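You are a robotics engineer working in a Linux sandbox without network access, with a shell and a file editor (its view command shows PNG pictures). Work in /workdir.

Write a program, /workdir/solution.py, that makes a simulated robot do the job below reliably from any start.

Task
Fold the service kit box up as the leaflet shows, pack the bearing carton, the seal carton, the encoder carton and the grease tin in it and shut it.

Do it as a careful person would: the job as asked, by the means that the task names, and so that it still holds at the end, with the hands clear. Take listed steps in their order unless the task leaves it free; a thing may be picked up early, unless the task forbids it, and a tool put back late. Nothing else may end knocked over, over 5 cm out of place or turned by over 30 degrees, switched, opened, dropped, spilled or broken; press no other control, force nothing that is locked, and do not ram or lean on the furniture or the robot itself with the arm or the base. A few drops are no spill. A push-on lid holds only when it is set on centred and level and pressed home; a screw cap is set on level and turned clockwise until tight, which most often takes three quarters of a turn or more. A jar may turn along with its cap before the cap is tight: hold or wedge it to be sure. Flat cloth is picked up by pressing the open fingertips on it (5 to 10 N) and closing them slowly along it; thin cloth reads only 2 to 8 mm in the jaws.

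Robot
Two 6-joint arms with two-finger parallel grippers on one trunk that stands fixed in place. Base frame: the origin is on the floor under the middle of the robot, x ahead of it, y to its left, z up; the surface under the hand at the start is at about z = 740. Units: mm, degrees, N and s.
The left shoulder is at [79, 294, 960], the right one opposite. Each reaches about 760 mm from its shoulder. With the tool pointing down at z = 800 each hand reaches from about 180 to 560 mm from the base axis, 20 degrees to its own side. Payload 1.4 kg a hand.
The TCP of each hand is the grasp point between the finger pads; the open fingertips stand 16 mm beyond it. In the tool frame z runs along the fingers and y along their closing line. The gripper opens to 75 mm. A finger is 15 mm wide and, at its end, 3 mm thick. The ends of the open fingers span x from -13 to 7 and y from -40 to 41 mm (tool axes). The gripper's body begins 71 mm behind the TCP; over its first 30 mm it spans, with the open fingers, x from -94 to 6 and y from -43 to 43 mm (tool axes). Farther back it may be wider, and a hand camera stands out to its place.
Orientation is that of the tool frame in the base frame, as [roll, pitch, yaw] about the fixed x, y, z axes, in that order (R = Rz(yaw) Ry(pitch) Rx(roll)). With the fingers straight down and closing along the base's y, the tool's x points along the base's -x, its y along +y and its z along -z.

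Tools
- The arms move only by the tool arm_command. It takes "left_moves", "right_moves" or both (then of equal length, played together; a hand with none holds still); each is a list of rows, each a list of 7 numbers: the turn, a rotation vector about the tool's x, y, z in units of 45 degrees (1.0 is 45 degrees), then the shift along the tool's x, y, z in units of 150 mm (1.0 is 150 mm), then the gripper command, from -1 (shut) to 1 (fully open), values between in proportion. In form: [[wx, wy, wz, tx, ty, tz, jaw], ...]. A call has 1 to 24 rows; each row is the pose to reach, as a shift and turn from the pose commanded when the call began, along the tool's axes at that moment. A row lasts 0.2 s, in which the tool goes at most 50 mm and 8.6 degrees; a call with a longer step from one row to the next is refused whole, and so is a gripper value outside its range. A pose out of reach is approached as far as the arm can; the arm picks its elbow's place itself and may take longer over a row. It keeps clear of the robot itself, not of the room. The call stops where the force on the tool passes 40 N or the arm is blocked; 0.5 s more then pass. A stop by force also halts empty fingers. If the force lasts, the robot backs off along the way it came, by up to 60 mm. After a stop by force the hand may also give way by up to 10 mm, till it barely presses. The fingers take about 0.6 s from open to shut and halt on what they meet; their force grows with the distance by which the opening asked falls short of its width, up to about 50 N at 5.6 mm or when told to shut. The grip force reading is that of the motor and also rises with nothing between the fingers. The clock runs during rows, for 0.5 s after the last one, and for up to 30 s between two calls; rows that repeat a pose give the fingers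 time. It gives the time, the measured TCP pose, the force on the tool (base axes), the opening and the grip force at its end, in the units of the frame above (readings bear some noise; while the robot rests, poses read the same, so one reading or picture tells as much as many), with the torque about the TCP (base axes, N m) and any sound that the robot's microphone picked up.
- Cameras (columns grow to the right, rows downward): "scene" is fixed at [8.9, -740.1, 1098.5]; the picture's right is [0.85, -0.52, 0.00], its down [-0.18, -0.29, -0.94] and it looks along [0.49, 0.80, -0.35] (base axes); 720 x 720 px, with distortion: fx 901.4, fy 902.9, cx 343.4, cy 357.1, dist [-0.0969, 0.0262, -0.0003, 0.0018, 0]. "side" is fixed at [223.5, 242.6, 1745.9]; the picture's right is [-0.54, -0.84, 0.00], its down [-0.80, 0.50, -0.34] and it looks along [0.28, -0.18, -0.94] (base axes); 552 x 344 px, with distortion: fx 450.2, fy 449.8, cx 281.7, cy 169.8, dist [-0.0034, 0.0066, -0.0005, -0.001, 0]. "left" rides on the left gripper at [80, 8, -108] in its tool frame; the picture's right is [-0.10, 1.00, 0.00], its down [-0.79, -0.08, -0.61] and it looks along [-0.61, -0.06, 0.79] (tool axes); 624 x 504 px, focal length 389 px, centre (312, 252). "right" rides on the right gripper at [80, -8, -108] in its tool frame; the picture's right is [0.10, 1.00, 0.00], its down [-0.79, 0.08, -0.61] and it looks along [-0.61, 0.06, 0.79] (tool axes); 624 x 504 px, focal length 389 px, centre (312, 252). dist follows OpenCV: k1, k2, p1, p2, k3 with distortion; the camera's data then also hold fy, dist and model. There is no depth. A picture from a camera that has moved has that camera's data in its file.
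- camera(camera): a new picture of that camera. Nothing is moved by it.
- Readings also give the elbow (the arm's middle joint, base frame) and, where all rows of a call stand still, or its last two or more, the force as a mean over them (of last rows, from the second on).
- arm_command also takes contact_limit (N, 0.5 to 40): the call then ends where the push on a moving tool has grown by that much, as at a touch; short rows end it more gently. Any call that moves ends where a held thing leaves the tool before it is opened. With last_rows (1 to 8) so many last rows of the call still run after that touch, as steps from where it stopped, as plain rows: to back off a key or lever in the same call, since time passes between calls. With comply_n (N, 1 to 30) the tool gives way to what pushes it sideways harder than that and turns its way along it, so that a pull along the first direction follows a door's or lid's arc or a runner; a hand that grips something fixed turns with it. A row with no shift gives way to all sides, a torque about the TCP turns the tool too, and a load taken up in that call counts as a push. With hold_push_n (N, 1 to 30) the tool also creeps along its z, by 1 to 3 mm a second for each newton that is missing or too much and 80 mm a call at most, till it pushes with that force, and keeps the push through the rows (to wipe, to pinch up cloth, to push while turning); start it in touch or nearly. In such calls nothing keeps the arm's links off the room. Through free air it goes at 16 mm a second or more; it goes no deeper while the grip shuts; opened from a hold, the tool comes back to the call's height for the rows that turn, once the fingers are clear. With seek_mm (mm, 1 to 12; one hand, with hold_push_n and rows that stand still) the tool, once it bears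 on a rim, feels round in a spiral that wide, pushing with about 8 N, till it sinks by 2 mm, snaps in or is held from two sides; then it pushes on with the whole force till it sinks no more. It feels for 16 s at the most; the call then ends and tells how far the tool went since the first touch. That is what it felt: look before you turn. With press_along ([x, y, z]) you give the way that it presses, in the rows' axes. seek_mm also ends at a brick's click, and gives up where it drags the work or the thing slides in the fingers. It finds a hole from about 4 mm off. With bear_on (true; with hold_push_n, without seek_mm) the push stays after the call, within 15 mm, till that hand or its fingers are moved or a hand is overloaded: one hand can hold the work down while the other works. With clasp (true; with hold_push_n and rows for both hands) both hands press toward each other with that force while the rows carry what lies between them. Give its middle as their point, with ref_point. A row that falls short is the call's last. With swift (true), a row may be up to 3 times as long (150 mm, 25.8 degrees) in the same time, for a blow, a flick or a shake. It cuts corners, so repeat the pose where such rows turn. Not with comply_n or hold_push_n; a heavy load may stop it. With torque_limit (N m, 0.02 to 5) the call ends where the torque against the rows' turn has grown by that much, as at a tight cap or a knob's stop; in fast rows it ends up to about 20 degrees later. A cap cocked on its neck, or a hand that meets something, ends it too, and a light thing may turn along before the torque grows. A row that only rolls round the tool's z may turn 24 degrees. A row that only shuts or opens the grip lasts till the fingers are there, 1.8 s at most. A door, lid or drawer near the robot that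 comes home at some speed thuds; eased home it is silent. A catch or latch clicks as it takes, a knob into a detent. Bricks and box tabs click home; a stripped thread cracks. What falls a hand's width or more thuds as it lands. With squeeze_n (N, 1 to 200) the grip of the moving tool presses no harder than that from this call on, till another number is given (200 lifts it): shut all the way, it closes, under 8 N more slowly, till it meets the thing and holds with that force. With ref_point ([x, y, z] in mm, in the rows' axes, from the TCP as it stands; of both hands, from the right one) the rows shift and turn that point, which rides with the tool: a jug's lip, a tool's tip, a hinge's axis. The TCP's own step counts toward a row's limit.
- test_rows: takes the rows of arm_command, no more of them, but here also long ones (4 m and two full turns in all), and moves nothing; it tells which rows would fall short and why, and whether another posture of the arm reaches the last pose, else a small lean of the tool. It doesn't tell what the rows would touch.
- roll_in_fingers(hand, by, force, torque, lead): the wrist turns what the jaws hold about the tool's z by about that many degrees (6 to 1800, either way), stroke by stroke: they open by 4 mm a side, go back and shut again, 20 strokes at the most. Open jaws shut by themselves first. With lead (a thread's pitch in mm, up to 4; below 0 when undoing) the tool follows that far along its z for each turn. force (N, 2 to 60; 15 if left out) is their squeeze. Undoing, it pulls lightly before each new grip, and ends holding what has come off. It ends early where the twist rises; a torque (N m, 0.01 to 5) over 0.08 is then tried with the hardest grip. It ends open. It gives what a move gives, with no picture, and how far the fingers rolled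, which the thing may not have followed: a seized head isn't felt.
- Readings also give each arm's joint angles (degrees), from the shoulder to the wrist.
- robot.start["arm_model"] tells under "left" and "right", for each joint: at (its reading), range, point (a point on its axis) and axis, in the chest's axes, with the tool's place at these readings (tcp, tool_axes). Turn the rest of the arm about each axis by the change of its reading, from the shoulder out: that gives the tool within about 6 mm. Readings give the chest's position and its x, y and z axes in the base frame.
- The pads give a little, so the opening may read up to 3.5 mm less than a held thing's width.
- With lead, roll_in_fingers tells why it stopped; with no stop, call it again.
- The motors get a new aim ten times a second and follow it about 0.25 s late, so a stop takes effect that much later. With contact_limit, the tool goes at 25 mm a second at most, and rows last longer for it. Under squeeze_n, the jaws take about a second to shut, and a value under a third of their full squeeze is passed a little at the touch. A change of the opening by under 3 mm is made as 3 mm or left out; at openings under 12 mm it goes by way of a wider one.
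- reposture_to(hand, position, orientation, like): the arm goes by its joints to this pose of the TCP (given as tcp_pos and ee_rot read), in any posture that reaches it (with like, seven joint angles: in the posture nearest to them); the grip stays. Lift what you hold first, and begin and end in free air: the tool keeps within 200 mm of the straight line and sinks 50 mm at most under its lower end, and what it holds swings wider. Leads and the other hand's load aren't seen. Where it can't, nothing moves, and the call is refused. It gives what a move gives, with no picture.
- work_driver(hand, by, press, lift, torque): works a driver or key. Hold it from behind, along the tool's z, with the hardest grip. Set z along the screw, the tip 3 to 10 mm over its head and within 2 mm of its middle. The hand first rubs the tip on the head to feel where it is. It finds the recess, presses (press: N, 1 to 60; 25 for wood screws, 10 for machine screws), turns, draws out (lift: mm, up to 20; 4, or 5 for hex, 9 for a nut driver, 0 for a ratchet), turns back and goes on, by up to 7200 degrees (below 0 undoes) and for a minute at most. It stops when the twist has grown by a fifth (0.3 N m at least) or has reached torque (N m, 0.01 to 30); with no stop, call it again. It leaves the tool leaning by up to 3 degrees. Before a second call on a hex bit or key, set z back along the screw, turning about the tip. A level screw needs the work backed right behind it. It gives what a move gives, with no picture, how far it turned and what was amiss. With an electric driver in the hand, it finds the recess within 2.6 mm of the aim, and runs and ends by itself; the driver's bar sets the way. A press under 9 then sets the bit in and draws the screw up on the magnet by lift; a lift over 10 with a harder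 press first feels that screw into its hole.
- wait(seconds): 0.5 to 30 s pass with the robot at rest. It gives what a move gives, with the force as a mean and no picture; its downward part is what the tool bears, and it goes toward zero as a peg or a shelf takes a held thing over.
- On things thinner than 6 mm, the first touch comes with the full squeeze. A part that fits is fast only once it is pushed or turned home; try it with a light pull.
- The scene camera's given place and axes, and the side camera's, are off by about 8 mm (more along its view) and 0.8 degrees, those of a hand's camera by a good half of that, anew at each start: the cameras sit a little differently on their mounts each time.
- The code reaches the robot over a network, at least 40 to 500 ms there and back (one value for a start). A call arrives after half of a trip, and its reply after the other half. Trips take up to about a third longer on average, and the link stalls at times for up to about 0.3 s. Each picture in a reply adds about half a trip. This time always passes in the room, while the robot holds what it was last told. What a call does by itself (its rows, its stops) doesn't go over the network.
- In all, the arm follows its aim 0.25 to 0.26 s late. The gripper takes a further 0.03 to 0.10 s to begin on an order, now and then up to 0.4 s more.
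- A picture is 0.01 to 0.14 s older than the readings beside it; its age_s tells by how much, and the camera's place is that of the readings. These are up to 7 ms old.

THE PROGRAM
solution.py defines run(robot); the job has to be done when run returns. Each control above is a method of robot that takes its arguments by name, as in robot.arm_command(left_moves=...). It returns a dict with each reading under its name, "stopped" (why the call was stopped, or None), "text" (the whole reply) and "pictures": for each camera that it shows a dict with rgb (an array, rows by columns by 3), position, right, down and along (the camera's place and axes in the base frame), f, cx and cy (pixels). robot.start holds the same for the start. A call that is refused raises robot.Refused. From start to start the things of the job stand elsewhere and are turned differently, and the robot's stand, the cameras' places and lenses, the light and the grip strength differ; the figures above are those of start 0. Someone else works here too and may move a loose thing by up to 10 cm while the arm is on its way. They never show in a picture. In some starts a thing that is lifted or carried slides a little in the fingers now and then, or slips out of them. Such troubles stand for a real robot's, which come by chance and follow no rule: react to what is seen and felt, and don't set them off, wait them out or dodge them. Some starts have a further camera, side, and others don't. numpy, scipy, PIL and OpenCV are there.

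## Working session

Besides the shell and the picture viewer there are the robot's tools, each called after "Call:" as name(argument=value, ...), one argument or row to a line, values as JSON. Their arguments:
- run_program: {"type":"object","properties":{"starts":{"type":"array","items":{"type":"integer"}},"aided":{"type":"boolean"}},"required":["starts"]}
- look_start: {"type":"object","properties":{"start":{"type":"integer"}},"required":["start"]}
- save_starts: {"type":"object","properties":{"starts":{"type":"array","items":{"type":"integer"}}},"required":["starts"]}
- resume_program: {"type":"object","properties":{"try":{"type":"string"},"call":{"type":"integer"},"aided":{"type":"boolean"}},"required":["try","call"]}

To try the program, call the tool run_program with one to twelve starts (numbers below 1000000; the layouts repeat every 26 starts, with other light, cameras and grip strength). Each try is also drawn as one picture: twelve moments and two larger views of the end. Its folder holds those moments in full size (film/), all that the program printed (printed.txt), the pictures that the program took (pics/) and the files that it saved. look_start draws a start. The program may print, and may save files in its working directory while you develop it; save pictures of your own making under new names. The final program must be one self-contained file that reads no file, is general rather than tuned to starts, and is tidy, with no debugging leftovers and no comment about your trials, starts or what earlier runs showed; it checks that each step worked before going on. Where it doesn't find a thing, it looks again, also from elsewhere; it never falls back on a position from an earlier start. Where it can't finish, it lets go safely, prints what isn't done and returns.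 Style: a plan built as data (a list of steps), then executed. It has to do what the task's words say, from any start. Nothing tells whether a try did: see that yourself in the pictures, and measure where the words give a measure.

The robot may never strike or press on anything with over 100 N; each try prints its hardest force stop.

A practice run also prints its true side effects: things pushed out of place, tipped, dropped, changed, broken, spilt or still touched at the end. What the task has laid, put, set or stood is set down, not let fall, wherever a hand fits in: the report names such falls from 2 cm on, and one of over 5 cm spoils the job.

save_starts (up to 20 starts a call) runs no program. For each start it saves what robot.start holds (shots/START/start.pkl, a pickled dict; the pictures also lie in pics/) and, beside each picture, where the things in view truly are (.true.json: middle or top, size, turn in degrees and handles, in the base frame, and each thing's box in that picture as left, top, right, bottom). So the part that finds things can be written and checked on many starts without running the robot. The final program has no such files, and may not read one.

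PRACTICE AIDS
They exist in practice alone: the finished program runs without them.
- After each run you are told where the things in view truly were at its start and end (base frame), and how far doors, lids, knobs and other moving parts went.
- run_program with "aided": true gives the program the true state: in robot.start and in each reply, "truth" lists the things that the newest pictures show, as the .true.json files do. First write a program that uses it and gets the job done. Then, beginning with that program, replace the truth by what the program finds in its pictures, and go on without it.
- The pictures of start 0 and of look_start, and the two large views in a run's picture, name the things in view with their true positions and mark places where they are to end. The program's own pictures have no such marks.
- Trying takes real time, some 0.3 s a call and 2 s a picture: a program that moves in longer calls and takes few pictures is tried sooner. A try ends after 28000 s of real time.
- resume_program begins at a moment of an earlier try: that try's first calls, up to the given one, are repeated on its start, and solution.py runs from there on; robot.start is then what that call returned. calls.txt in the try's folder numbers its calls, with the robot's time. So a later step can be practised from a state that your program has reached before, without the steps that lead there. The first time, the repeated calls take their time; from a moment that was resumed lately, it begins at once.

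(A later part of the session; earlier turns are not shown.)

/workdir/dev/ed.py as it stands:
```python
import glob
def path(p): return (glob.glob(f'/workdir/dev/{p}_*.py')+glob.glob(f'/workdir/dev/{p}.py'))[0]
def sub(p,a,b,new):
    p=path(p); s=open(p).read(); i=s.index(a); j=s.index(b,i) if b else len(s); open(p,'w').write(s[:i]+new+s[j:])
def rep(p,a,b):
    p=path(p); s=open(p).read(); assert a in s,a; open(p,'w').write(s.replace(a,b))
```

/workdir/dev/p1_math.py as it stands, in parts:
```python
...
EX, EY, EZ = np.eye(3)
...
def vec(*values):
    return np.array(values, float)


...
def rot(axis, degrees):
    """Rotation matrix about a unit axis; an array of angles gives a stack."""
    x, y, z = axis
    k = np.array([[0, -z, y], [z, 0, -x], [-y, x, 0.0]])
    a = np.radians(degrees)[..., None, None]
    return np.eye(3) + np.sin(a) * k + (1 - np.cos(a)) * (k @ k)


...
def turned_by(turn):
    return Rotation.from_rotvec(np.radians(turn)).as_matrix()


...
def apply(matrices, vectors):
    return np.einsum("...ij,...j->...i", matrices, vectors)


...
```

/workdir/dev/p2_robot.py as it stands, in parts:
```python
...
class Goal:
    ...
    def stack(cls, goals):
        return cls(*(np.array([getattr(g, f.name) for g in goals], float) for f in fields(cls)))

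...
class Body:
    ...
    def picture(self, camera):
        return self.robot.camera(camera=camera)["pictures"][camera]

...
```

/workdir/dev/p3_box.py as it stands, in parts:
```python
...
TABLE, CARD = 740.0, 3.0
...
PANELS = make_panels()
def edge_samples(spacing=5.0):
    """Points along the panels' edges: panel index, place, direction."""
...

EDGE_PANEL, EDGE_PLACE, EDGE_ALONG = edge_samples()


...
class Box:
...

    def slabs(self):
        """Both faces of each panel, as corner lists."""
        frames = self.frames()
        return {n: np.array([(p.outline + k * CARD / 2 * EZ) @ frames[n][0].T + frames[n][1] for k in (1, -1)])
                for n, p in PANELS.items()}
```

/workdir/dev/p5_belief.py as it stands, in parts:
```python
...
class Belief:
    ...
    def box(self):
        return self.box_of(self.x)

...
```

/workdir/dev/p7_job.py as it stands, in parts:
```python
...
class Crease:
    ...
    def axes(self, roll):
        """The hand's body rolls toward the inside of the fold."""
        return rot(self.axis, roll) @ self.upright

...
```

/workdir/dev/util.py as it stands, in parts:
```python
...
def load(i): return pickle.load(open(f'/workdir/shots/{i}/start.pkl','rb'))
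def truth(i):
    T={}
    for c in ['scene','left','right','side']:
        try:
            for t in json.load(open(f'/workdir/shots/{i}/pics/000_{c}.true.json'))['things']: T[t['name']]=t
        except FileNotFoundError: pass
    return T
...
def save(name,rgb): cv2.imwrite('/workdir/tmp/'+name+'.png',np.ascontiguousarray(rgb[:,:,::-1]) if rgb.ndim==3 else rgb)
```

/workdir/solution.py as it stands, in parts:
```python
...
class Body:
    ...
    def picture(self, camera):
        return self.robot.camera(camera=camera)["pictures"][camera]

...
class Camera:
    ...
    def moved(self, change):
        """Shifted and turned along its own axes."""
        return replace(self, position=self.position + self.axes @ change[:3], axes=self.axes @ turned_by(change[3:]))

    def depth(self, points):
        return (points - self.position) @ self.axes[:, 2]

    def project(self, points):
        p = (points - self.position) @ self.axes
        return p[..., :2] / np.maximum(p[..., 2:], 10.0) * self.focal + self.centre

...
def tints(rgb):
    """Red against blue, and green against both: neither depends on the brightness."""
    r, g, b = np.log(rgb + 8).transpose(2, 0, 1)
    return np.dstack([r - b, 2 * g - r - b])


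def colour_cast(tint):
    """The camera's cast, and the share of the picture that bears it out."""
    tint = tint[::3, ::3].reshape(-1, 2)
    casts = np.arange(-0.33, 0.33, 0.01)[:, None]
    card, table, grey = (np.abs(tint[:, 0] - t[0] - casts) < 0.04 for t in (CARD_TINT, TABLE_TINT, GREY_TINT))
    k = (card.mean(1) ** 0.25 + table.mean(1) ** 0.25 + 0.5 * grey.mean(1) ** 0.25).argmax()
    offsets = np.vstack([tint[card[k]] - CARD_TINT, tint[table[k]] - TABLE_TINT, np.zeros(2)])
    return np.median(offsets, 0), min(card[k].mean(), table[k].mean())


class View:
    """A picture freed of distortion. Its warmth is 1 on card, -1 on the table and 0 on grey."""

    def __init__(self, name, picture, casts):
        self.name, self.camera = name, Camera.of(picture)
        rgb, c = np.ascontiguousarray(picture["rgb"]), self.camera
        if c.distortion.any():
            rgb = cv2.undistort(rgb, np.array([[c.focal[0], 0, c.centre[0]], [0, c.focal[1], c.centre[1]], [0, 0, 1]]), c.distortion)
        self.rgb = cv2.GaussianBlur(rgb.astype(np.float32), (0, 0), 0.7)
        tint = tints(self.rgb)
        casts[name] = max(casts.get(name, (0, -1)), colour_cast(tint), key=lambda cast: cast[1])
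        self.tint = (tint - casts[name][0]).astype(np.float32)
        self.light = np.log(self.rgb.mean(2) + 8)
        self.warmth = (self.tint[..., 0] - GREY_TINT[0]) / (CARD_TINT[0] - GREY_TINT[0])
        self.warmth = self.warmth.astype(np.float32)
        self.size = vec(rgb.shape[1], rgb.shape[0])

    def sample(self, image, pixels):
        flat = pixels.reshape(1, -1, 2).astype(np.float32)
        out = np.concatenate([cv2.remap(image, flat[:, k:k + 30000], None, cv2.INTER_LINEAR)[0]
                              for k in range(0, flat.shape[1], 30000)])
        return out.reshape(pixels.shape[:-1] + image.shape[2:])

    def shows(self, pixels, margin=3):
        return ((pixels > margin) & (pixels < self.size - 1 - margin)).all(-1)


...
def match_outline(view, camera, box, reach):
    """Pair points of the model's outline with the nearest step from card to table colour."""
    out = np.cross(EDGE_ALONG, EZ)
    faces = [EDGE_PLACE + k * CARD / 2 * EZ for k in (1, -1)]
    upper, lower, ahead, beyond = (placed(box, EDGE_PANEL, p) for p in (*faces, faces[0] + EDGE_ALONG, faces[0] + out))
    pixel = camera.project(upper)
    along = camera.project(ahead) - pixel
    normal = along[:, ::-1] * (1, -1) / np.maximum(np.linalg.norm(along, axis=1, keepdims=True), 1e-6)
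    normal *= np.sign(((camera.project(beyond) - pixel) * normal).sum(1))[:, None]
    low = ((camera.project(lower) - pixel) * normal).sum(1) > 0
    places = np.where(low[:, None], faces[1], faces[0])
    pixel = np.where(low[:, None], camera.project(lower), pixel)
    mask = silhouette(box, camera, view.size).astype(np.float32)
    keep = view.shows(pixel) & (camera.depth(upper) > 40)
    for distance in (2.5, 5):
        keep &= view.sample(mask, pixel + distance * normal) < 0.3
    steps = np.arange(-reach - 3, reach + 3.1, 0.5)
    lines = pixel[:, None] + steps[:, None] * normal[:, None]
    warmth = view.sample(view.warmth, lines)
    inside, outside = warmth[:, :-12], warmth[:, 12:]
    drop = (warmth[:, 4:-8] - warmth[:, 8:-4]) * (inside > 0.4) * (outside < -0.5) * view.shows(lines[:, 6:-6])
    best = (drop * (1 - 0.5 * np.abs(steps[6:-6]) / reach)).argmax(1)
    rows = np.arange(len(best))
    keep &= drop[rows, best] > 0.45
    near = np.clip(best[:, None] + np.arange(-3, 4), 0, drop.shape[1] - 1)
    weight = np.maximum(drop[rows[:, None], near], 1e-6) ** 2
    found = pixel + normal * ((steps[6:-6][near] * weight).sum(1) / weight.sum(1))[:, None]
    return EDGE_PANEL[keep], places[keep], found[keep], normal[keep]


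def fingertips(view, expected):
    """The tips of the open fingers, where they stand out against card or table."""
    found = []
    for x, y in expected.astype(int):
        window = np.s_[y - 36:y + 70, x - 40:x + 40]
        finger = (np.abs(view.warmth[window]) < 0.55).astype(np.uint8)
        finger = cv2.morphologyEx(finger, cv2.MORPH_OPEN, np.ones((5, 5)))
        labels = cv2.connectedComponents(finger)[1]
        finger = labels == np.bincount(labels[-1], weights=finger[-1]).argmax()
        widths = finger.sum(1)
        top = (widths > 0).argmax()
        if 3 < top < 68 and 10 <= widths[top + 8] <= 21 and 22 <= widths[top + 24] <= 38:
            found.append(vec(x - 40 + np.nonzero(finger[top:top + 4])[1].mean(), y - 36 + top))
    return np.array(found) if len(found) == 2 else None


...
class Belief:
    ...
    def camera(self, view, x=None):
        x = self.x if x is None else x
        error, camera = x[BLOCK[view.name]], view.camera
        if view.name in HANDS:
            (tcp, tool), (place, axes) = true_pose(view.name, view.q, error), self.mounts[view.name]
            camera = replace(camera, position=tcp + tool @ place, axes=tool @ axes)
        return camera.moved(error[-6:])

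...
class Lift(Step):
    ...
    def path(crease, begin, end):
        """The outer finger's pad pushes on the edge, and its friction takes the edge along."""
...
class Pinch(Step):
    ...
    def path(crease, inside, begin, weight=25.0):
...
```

View /workdir/tmp/ov.png

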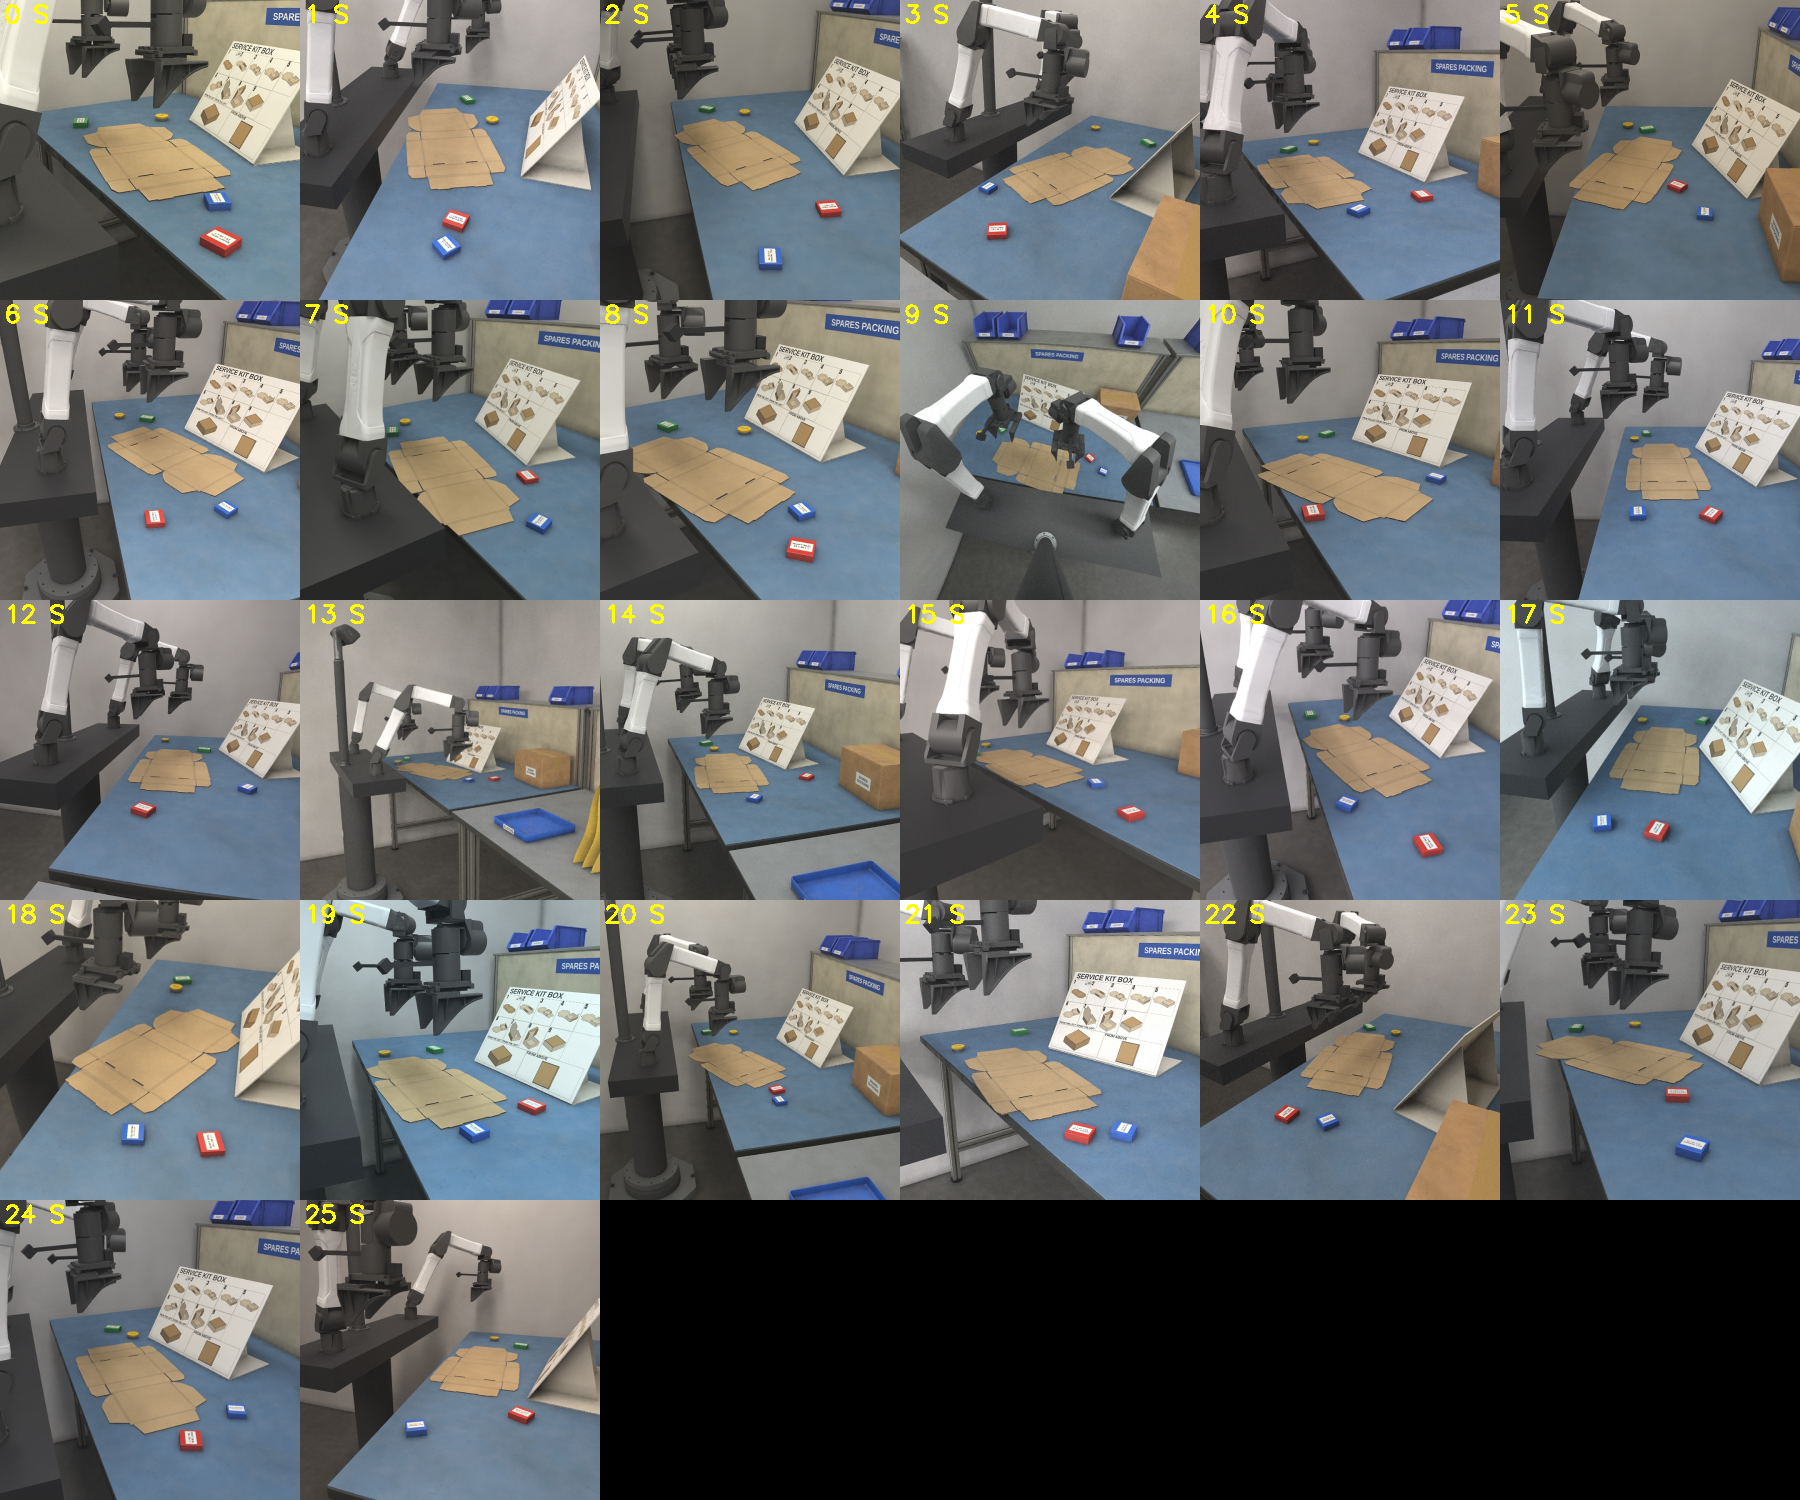

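```bash
cd /workdir; cat dev/cal2.py dev/vis.py; ls runs | head -8; ls runs/003_start17 runs/003_start17/pics | head -50; python3 -c "
import json
d=json.load(open('shots/17/pics/000_scene.true.json'))
for t in d['things']: print(t)" | cut -c1-260
```

```text
exec(open('/workdir/dev/vis.py').read())
import pickle
from scipy.optimize import least_squares
def getobs(run):
    data,T=pickle.load(open(f'/workdir/runs/{run}/cal.pkl','rb')); box=Box(vec(390.5,-76.6),-0.2); out=[]
    for d in data:
        v=View(d['h'],d['pic']); v.warmth-=np.median(v.warmth[440:,250:370])-0.01
        r=pnp(v,box)
        if r is None: continue
        k,pl,found,nrm=match_outline(v,r[0],box,3); tcp,R=forward(d['h'],d['q']); c=v.camera
        out.append(dict(h=d['h'],q=d['q'],qc=d['qc'],P=placed(box,k,pl),found=found,nrm=nrm,c=c,mp=R.T@(c.position-tcp),mR=R.T@c.axes,cam=r[0],s=r[2],m=r[4]))
    return out
def grav(h,q):
    pl,sp,tcp,R=chain(h,q); ms=[(1.5,(pl[1]+pl[2])/2,1),(1.0,(pl[2]+pl[3])/2,2),(.4,(pl[3]+pl[4])/2,3),(.4,pl[4],4),(.75,tcp+R@vec(-35,0,-110),5)]
    t=np.zeros(6)
    for m,p,j in ms: t[:j+1]+=(np.cross(sp,p-pl)@vec(0,0,-9.81*m)/1000)[:j+1]
    return t
def camera(o,x):
    g=o['g']; q=o['q']+x[:6]+x[12:18]*g+x[18:24]*np.tanh(g/.1)+x[30:36]*np.clip((o['qc']-o['q'])*JOINT_STIFFNESS/57,-1,1)+x[36:42]*(o['q']-vec(0,35,85,50,0,0))/100
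    tcp,R=forward(o['h'],q); B=turned_by(x[27:30]); tcp=B@(tcp-vec(390,-77,743))+vec(390,-77,743)+x[24:27]; R=B@R
    return replace(o['c'],position=tcp+R@(o['mp']+x[6:9]),axes=R@turned_by(x[9:12])@o['mR'])
if __name__=='__main__':
  for run in ('022_start17','022_start43'):
    O=getobs(run)
    for h in HANDS:
        Q=[o for o in O if o['h']==h and o['m']<.5]
        for o in Q: o['g']=grav(h,o['q'])
        base=[3]*6+[4]*3+[.5]*3
        for name,sig in dict(bias=base+[0]*12+[1,1,.2,0,0,.3]+[0]*12,flex=base+[.3]*3+[1]*3+[0]*6+[1,1,.2,0,0,.3]+[0]*12,lash=base+[.3]*3+[1]*3+[.5]*6+[1,1,.2,0,0,.3]+[0]*12,base=base+[.3]*3+[1]*3+[.5]*6+[5]*3+[1]*3+[0]*12,all=base+[.3]*3+[1]*3+[.5]*6+[5]*3+[1]*3+[.5]*6+[1]*6).items():
            sig=np.array(sig,float)
            f=lambda y:np.concatenate([((camera(o,y*sig).project(o['P'])-o['found'])*o['nrm']).sum(1)/3 for o in Q]+[y])
            r=least_squares(f,np.zeros(42),loss='soft_l1',max_nfev=15); x=r.x*sig
            # error where the fingertip's ray meets the blank
            e=[]
            for o in Q:
                c=camera(o,x); px=vec(312,205); e.append(np.r_[(c.on_level(px,743)-o['cam'].on_level(px,743))[:2],turn_of(c.axes@o['cam'].axes.T)])
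            print(run[-2:],h,name,len(Q),'px %.2f'%np.median(np.abs(r.fun*3)),'rms',np.sqrt(np.mean(np.square(e),0)))
            if name in('flex','all'): print('   b',x[:6],'m',x[6:12],'flex',x[12:18].round(2).tolist(),'lash',x[18:24],'\n   base',x[24:30],'fr',x[30:36],'gain',x[36:])
import sys; sys.path.insert(0,'/workdir/dev')
for f in ('p1_math','p1b_shape','p2_robot','p3_box','p4_see','p5_belief'): exec(open(f'/workdir/dev/{f}.py').read())
from util import *
np.set_printoptions(precision=1,suppress=True,linewidth=170)
def pnp(view,box,cam=None,sched=(45,30,20,12,8,5,3,3)):
    c0=cam or view.camera; x=np.zeros(6); sig=vec(15,15,15,5,5,5)
    for reach in sched:
        k,pl,found,nrm=match_outline(view,c0.moved(x),box,reach)
        if len(k)<15: return None
        P=placed(box,k,pl); f=lambda x:((c0.moved(x).project(P)-found)*nrm).sum(1)
        for _ in range(3):
            r=f(x); J=np.array([(f(x+e*1e-3)-r)/1e-3 for e in np.eye(6)]).T
            s=max(0.7,reach/4); w=1/(1+(r/s)**2)/s**2/3
            H=J.T@(J*w[:,None])+np.diag(1/sig**2); x=x-np.linalg.solve(H,J.T@(w*r)+x/sig**2)
    return c0.moved(x),x,np.sqrt(np.diag(np.linalg.inv(H))),len(k),np.median(np.abs(f(x)))
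def overlay(view,cam,box):
    im=view.rgb.astype(np.uint8).copy()
    for s in box.slabs().values():
        if cam.depth(s).min()>20: cv2.polylines(im,[(cam.project(s[0])*8).astype(np.int32)],True,(255,0,255),1,cv2.LINE_AA,3)
    return im
003_start0
004_start0
005_start25
006_start17
007_start17
008_start17
009_start17
010_start17
{'name': 'service kit box', 'centre': [391.0, -77.0, 741.0], 'size': [183.0, 163.0, 3.0], 'yaw': 0.0, 'tilt': 0, 'foot_top_z': [740.0, 743.0], 'box': [304, 358, 445, 420]}
{'name': 'bearing carton', 'centre': [302.0, -438.0, 748.0], 'size': [44.0, 44.0, 17.0], 'yaw': 109.0, 'tilt': 0, 'foot_top_z': [740.0, 757.0], 'box': [223, 513, 269, 558]}
{'name': 'service kit box inside', 'top': [391.0, -75.0, 743.0], 'size': [156.0, 126.0], 'yaw': 0.0}
{'name': 'seal carton', 'centre': [438.0, -441.0, 748.0], 'size': [50.0, 46.0, 16.0], 'yaw': -105.0, 'tilt': 0, 'foot_top_z': [740.0, 756.0], 'box': [345, 527, 407, 582]}
{'name': 'encoder carton', 'centre': [551.0, 367.0, 749.0], 'size': [62.0, 46.0, 19.0], 'yaw': 67.0, 'tilt': 0, 'foot_top_z': [740.0, 759.0], 'box': [470, 279, 504, 300]}
{'name': 'grease tin', 'centre': [265.0, 311.0, 749.0], 'size': [46.0, 46.0, 18.0], 'yaw': 45.0, 'tilt': 0, 'foot_top_z': [740.0, 758.0], 'box': [330, 282, 353, 297]}
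{'name': 'service kit box left back ear', 'centre': [273.0, 31.0, 741.0], 'handles': [[283.0, 54.0, 741.0]], 'moves': 'turns', 'axis': [1.0, 0.0, 0.0], 'pivot': [272.0, 2.0, 741.0], 'now': 0.0, 'shut_open': [90.0, 0.0], 'box': [297, 342, 334, 359]}
{'name': 'service kit box left lid wing', 'centre': [284.0, 138.0, 741.0], 'handles': [[267.0, 151.0, 741.0]], 'moves': 'turns', 'axis': [0.0, 1.0, 0.0], 'pivot': [304.0, 135.0, 741.0], 'now': 0.0, 'shut_open': [90.0, 0.0], 'box': [319, 313, 352, 345]}
{'name': 'service kit box back wall', 'centre': [391.0, 31.0, 741.0], 'moves': 'turns', 'axis': [1.0, 0.0, 0.0], 'pivot': [391.0, 5.0, 741.0], 'now': -0.0, 'shut_open': [90.0, 0.0], 'box': [329, 345, 445, 368]}
{'name': 'service kit box left side', 'centre': [272.0, -76.0, 741.0], 'moves': 'turns', 'axis': [0.0, 1.0, 0.0], 'pivot': [299.0, -77.0, 741.0], 'now': 0.0, 'shut_open': [90.0, 0.0], 'box': [269, 356, 328, 408]}
{'name': 'service kit box lid', 'centre': [391.0, 134.0, 741.0], 'moves': 'turns', 'axis': [1.0, 0.0, 0.0], 'pivot': [391.0, 58.0, 741.0], 'now': 0.0, 'shut_open': [90.0, 0.0], 'box': [337, 312, 448, 353]}
{'name': 'service kit box left front ear', 'centre': [272.0, -184.0, 741.0], 'handles': [[283.0, -207.0, 741.0]], 'moves': 'turns', 'axis': [-1.0, 0.0, 0.0], 'pivot': [272.0, -155.0, 741.0], 'now': -0.0, 'shut_open': [90.0, 0.0], 'box': [262, 403, 303, 430]}
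{'name': 'service kit box front wall', 'centre': [390.0, -185.0, 741.0], 'moves': 'turns', 'axis': [-1.0, 0.0, 0.0], 'pivot': [390.0, -158.0, 741.0], 'now': -0.0, 'shut_open': [90.0, 0.0], 'box': [295, 408, 438, 442]}
{'name': 'service kit box wall top', 'centre': [390.0, -215.0, 741.0], 'moves': 'turns', 'axis': [-1.0, 0.0, 0.0], 'pivot': [390.0, -211.0, 741.0], 'now': -0.0, 'shut_open': [90.0, 0.0], 'box': [296, 427, 433, 443]}
{'name': 'service kit box inner wall', 'centre': [390.0, -244.0, 741.0], 'handles': [[390.0, -262.0, 741.0]], 'moves': 'turns', 'axis': [-1.0, 0.0, 0.0], 'pivot': [390.0, -218.0, 741.0], 'now': -0.0, 'shut_open': [90.0, 0.0], 'box': [288, 430, 433, 467]}
{'name': 'service kit box lid flap', 'centre': [391.0, 233.0, 741.0], 'handles': [[391.0, 248.0, 741.0]], 'moves': 'turns', 'axis': [1.0, 0.0, 0.0], 'pivot': [391.0, 211.0, 741.0], 'now': 0.0, 'shut_open': [90.0, 0.0], 'box': [356, 304, 445, 318]}ls: cannot access 'runs/003_start17': No such file or directory
ls: cannot access 'runs/003_start17/pics': No such file or directory
```

```bash
cd /workdir; cat > tmp/col.py <<'EOF'
import sys; sys.path.insert(0,'dev'); sys.path.insert(0,'.')
from util import *
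import solution as S, numpy as np
im=np.full((900,1200,3),255,np.uint8)
P=lambda t:np.c_[600+t[:,0]*260,500-t[:,1]*200].astype(int)
cols={'bearing carton':(0,0,255),'seal carton':(255,0,0),'encoder carton':(0,160,0),'grease tin':(220,190,0)}
for i in range(26):
    s=load(i); T=truth(i); casts={}
    for c in ('scene','side','left','right'):
        v=S.View(c,s['pictures'][c],casts)
        t=v.tint[::9,::9].reshape(-1,2); p=P(t); ok=(p>0).all(1)&(p<(1200,900)).all(1); im[p[ok,1],p[ok,0]]=(im[p[ok,1],p[ok,0]]*0.85).astype(np.uint8)
for i in range(26):
    s=load(i); casts={}
    for c in ('scene','left','right'):
        v=S.View(c,s['pictures'][c],casts)
        for t in json.load(open(f'/workdir/shots/{i}/pics/000_{c}.true.json'))['things']:
            if t['name'] in cols:
                b=[int(x) for x in t['box']] if 'box' in t else None
                px=v.camera.project(np.array(t['centre'],float)); r=int(v.camera.focal[0]*22/v.camera.depth(np.array(t['centre'],float)))
                w=v.tint[max(int(px[1])-r,0):int(px[1])+r,max(int(px[0])-r,0):int(px[0])+r].reshape(-1,2)
                if len(w)<20: continue
                w=w[np.random.choice(len(w),120)]; p=P(w); ok=(p>0).all(1)&(p<(1200,900)).all(1); im[p[ok,1],p[ok,0]]=cols[t['name']]
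for k in np.arange(-2,2.1,.5):
    cv2.putText(im,'%.1f'%k,(int(600+k*260)-12,890),0,.5,(0,0,0)); cv2.putText(im,'%.1f'%k,(2,int(500-k*200)),0,.5,(0,0,0))
save('col',im)
EOF
python3 tmp/col.py
```

```text
(no output)
```

View /workdir/tmp/col.png

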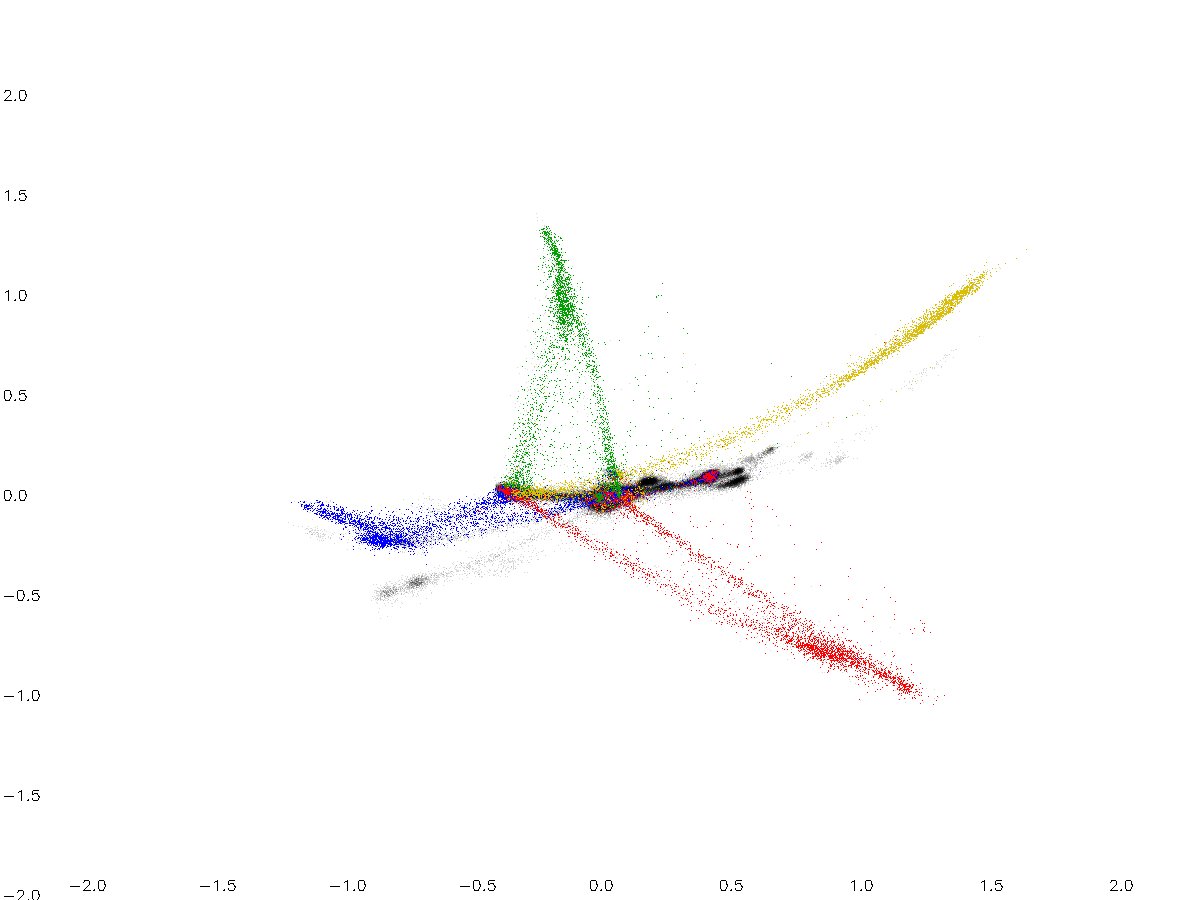

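```bash
cd /workdir/dev; cp p4_see.py ../tmp/p4_old.py; cp p5_belief.py ../tmp/p5_old.py
cat > p4_see.py <<'EOF'


# ------------------------------------------------------------------ vision

@dataclass
class Camera:
    position: np.ndarray
    axes: np.ndarray  # columns: right, down, along
    focal: np.ndarray
    centre: np.ndarray
    distortion: np.ndarray

    @classmethod
    def of(cls, picture):
        u, _, v = np.linalg.svd(np.column_stack([picture[k] for k in ("right", "down", "along")]))
        return cls(np.array(picture["position"], float), u @ v, vec(picture["f"], picture.get("fy", picture["f"])),
                   vec(picture["cx"], picture["cy"]), np.array(picture.get("dist", np.zeros(5)), float))

    def moved(self, change):
        """Shifted and turned along its own axes."""
        return replace(self, position=self.position + self.axes @ change[:3], axes=self.axes @ turned_by(change[3:]))

    def depth(self, points):
        return (points - self.position) @ self.axes[:, 2]

    def project(self, points):
        p = (points - self.position) @ self.axes
        return np.where(p[..., 2:] > 20, p[..., :2] / np.maximum(p[..., 2:], 20) * self.focal + self.centre, -1000)

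    def rays(self, pixels):
        return np.concatenate([(pixels - self.centre) / self.focal, np.ones_like(pixels[..., :1])], -1) @ self.axes.T

    def shadow(self, points):
        """Where points stand in front of the table top."""
        drop = np.maximum(self.position[2] - points[:, 2:], 20)
        return (self.position + (points - self.position) * (self.position[2] - TABLE) / drop)[:, :2]


TINTS = {"card": (0.43, 0.12), "table": (-0.35, 0.04), "grey": (0.04, 0.02), "bearing carton": (-0.85, -0.2),
         "seal carton": (0.9, -0.8), "encoder carton": (-0.15, 0.95), "grease tin": (1.3, 0.9)}


def tints(rgb):
    """Red against blue, and green against both: neither depends on the brightness."""
    r, g, b = np.log(rgb + 8).transpose(2, 0, 1)
    return np.dstack([r - b, 2 * g - r - b])


def colour_cast(tint):
    """The camera's cast, and the share of the picture that bears it out."""
    tint = tint[::3, ::3].reshape(-1, 2)
    casts = np.arange(-0.33, 0.33, 0.01)[:, None]
    card, table, grey = (np.abs(tint[:, 0] - TINTS[kind][0] - casts) < 0.04 for kind in ("card", "table", "grey"))
    k = (card.mean(1) ** 0.25 + table.mean(1) ** 0.25 + 0.5 * grey.mean(1) ** 0.25).argmax()
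    offsets = np.vstack([tint[card[k]] - TINTS["card"], tint[table[k]] - TINTS["table"], np.zeros(2)])
    return np.median(offsets, 0), min(card[k].mean(), table[k].mean())


class View:
    """A picture freed of distortion. Its warmth is 1 on card, -1 on the table and 0 on grey."""

    def __init__(self, name, picture, casts):
        self.name, self.given = name, Camera.of(picture)
        rgb, c = np.ascontiguousarray(picture["rgb"]), self.given
        if c.distortion.any():
            rgb = cv2.undistort(rgb, np.array([[c.focal[0], 0, c.centre[0]], [0, c.focal[1], c.centre[1]], [0, 0, 1]]), c.distortion)
        rgb = cv2.GaussianBlur(rgb.astype(np.float32), (0, 0), 0.7)
        tint = tints(rgb)
        casts[name] = max(casts.get(name, (0, -1)), colour_cast(tint), key=lambda cast: cast[1])
        tint = tint - casts[name][0]
        nearest = np.argmin([np.square(tint - t).sum(2) for t in TINTS.values()], 0)
        self.kinds = {kind: nearest == k for k, kind in enumerate(TINTS)}
        self.light = np.log(rgb.mean(2) + 8)
        self.warmth = (tint[..., 0] - TINTS["grey"][0]) / (TINTS["card"][0] - TINTS["grey"][0])
        self.size, self.camera = vec(rgb.shape[1], rgb.shape[0]), c

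    def evidence(self, kind):
        """1 where a kind of thing is seen, -1 where it is seen not to be, and 0 where it may be hidden."""
        return self.kinds[kind] * 1.0 - (self.kinds["table"] | self.kinds["card"] & (kind != "card"))

    def sample(self, image, pixels):
        flat, image = pixels.reshape(1, -1, 2).astype(np.float32), image.astype(np.float32)
        parts = [cv2.remap(image, flat[:, k:k + 30000], None, cv2.INTER_LINEAR)[0] for k in range(0, flat.shape[1], 30000)]
        return np.concatenate([np.zeros(0, np.float32)] + parts).reshape(pixels.shape[:-1])

    def shows(self, pixels, margin=3):
        return ((pixels > margin) & (pixels < self.size - 1 - margin)).all(-1)

    def from_above(self, image, xs, ys):
        """An image laid on the table top."""
        return self.sample(image, self.camera.project(np.stack(np.meshgrid(xs, ys, TABLE, indexing="ij"), -1)[:, :, 0]))


def locate(sights, solids, centre, yaws, span, cell):
    """The place and yaw at which a shape covers the most evidence, and the share of it that the best sight bears out.
    A sight is a view and its evidence. A solid is a weight and the corners of a convex part, given from the shape's foot."""
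    shadows = [[[view.camera.shadow(corners @ rot(EZ, yaw).T + vec(*centre, TABLE)) - centre for _, corners in solids]
                for yaw in yaws] for view, _ in sights]
    totals, shares, slack = 0, 0, int(span / cell)
    for (view, evidence), outlines in zip(sights, shadows):
        half = int(min(max(np.abs(o).max() for parts in outlines for o in parts), 500) / cell) + 1
        steps = cell * np.arange(-half - slack, half + slack + 1)
        ground, scores = view.from_above(evidence, centre[0] + steps, centre[1] + steps), []
        for parts in outlines:
            shape = np.zeros((2 * half + 1,) * 2, np.float32)
            for (weight, _), outline in zip(solids, parts):
                corners = (8 * (outline[:, ::-1] / cell + half)).round().astype(np.int32)
                cv2.fillConvexPoly(shape, cv2.convexHull(corners), weight, shift=3)
            scores.append(cv2.matchTemplate(ground, shape, cv2.TM_CCORR) / np.abs(shape).sum())
        totals, shares = totals + np.array(scores), np.maximum(shares, scores)
    off = np.hypot(*np.mgrid[-slack:slack + 1, -slack:slack + 1]) * cell
    k, i, j = np.unravel_index((totals - 2e-5 * off).argmax(), totals.shape)
    return centre + cell * (vec(i, j) - slack), yaws[k], shares[k, i, j]


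def placed(box, panels, places):
    frames = box.frames()
    r, t = (np.array([frames[n][k] for n in PANELS]) for k in (0, 1))
    return apply(r[panels], places) + t[panels]


def edge_lines(view, box, chosen=np.s_[:]):
    """Points on the corners of the panels' edges that lie in a picture: panel, place on the blank,
    pixel, the normal there that points away from the panel, and how many pixels a millimetre of the edge takes."""
    panels, along = np.tile(EDGE_PANEL[chosen], 2), np.tile(EDGE_ALONG[chosen], (2, 1))
    lift = np.repeat([EZ, -EZ], len(panels) // 2, axis=0) * CARD / 2
    places = np.tile(EDGE_PLACE[chosen], (2, 1)) + lift
    pixel, ahead, inner = (view.camera.project(placed(box, panels, p))
                           for p in (places, places + along, places - 0.3 * lift - 0.5 * np.cross(along, EZ)))
    scale = np.maximum(np.linalg.norm(ahead - pixel, axis=1), 1e-6)
    normal = (ahead - pixel)[:, ::-1] * (1, -1) / scale[:, None]
    normal *= np.sign(((pixel - inner) * normal).sum(1))[:, None]
    keep = view.shows(pixel)
    return panels[keep], places[keep], pixel[keep], normal[keep], scale[keep]


def outline(view, box, chosen=np.s_[:]):
    """Those of the edge points beyond which no more of the box is seen."""
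    panels, places, pixel, normal, _ = edge_lines(view, box, chosen)
    beyond = view.camera.rays(pixel + vec(1.2, 3, 5)[:, None, None] * normal)
    keep = np.isinf(box.first_hit(view.camera.position, beyond)).all(0)
    return panels[keep], places[keep], pixel[keep], normal[keep]


def match_outline(view, box, reach, chosen):
    """Pair points of the model's outline with the nearest step from card to table colour."""
    panels, places, pixel, normal = outline(view, box, chosen)
    steps = np.arange(-reach - 3, reach + 3.1, 0.5)
    lines = pixel[:, None] + steps[:, None] * normal[:, None]
    warmth = view.sample(view.warmth, lines)
    inside, outside = warmth[:, :-12], warmth[:, 12:]
    drop = (warmth[:, 4:-8] - warmth[:, 8:-4]) * (inside > 0.4) * (outside < -0.5) * view.shows(lines[:, 6:-6])
    best = (drop * (1 - 0.5 * np.abs(steps[6:-6]) / reach)).argmax(1)
    rows = np.arange(len(best))
    keep = drop[rows, best] > 0.45
    near = np.clip(best[:, None] + np.arange(-3, 4), 0, drop.shape[1] - 1)
    weight = np.maximum(drop[rows[:, None], near], 1e-6) ** 2
    found = pixel + normal * ((steps[6:-6][near] * weight).sum(1) / weight.sum(1))[:, None]
    return panels[keep], places[keep], found[keep], normal[keep]


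def agreement(view, box):
    """How many points of the model's outline have card inside and table outside, and how many have the same on both sides."""
    _, _, pixel, normal = outline(view, box)
    inside, outside = (view.sample(view.evidence("card"), pixel + d * normal) for d in (-3.5, 3.5))
    return int((inside - outside > 1.5).sum()), int((inside * outside > 0.5).sum())


def fingertips(view, expected):
    """The tips of the open fingers, where they stand out against card or table."""
    found = []
    for x, y in expected.astype(int):
        window = np.s_[y - 36:y + 70, x - 40:x + 40]
        finger = (np.abs(view.warmth[window]) < 0.55).astype(np.uint8)
        finger = cv2.morphologyEx(finger, cv2.MORPH_OPEN, np.ones((5, 5)))
        labels = cv2.connectedComponents(finger)[1]
        finger = labels == np.bincount(labels[-1], weights=finger[-1]).argmax()
        widths = finger.sum(1)
        top = (widths > 0).argmax()
        if 3 < top < 68 and 10 <= widths[top + 8] <= 21 and 22 <= widths[top + 24] <= 38:
            found.append(vec(x - 40 + np.nonzero(finger[top:top + 4])[1].mean(), y - 36 + top))
    return np.array(found) if len(found) == 2 else None
EOF
python3 - <<'EOF'
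from ed import *
rep('p3',"""EDGE_PANEL, EDGE_PLACE, EDGE_ALONG = edge_samples()
""",'''def blank_map():
    """The panel that each cell of the flat blank belongs to, four cells to the millimetre."""
    cells = np.full((2800, 2800), 255, np.uint8)
    for k, p in enumerate(PANELS.values()):
        cv2.fillPoly(cells, [(4 * p.outline[:, 1::-1] + 1400).round().astype(np.int32)], k)
    return cells


EDGE_PANEL, EDGE_PLACE, EDGE_ALONG = edge_samples()
BLANK_MAP = blank_map()
''')
sub('p3','    def slabs(self):','','''    def solids(self):
        """The corners of each panel, given from the box's foot."""
        frames = replace(self, centre=np.zeros(2), yaw=0.0).frames()
        return [(1, (np.vstack([p.outline - CARD / 2 * EZ, p.outline + CARD / 2 * EZ]) @ frames[n][0].T + frames[n][1] - TABLE * EZ))
                for n, p in PANELS.items()]

    def first_hit(self, origin, rays):
        """After how many of its lengths each ray meets the card."""
        nearest = np.full(rays.shape[:-1], np.inf)
        for k, (r, t) in enumerate(list(self.frames().values())[1:]):
            start, ahead = (origin - t) @ r, rays @ r
            for level in (-CARD / 2, CARD / 2):
                far = (level - start[2]) / (ahead[..., 2] + 1e-9)
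                cell = np.clip(4 * (start[:2] + far[..., None] * ahead[..., :2]) + 1400.5, 0, 2799).astype(int)
                nearest = np.where((BLANK_MAP[cell[..., 0], cell[..., 1]] == k) & (far > 0), np.minimum(nearest, far), nearest)
        return nearest
''')
EOF
grep -n "slabs\|on_level" p*.py
```

```text
(no output)
```

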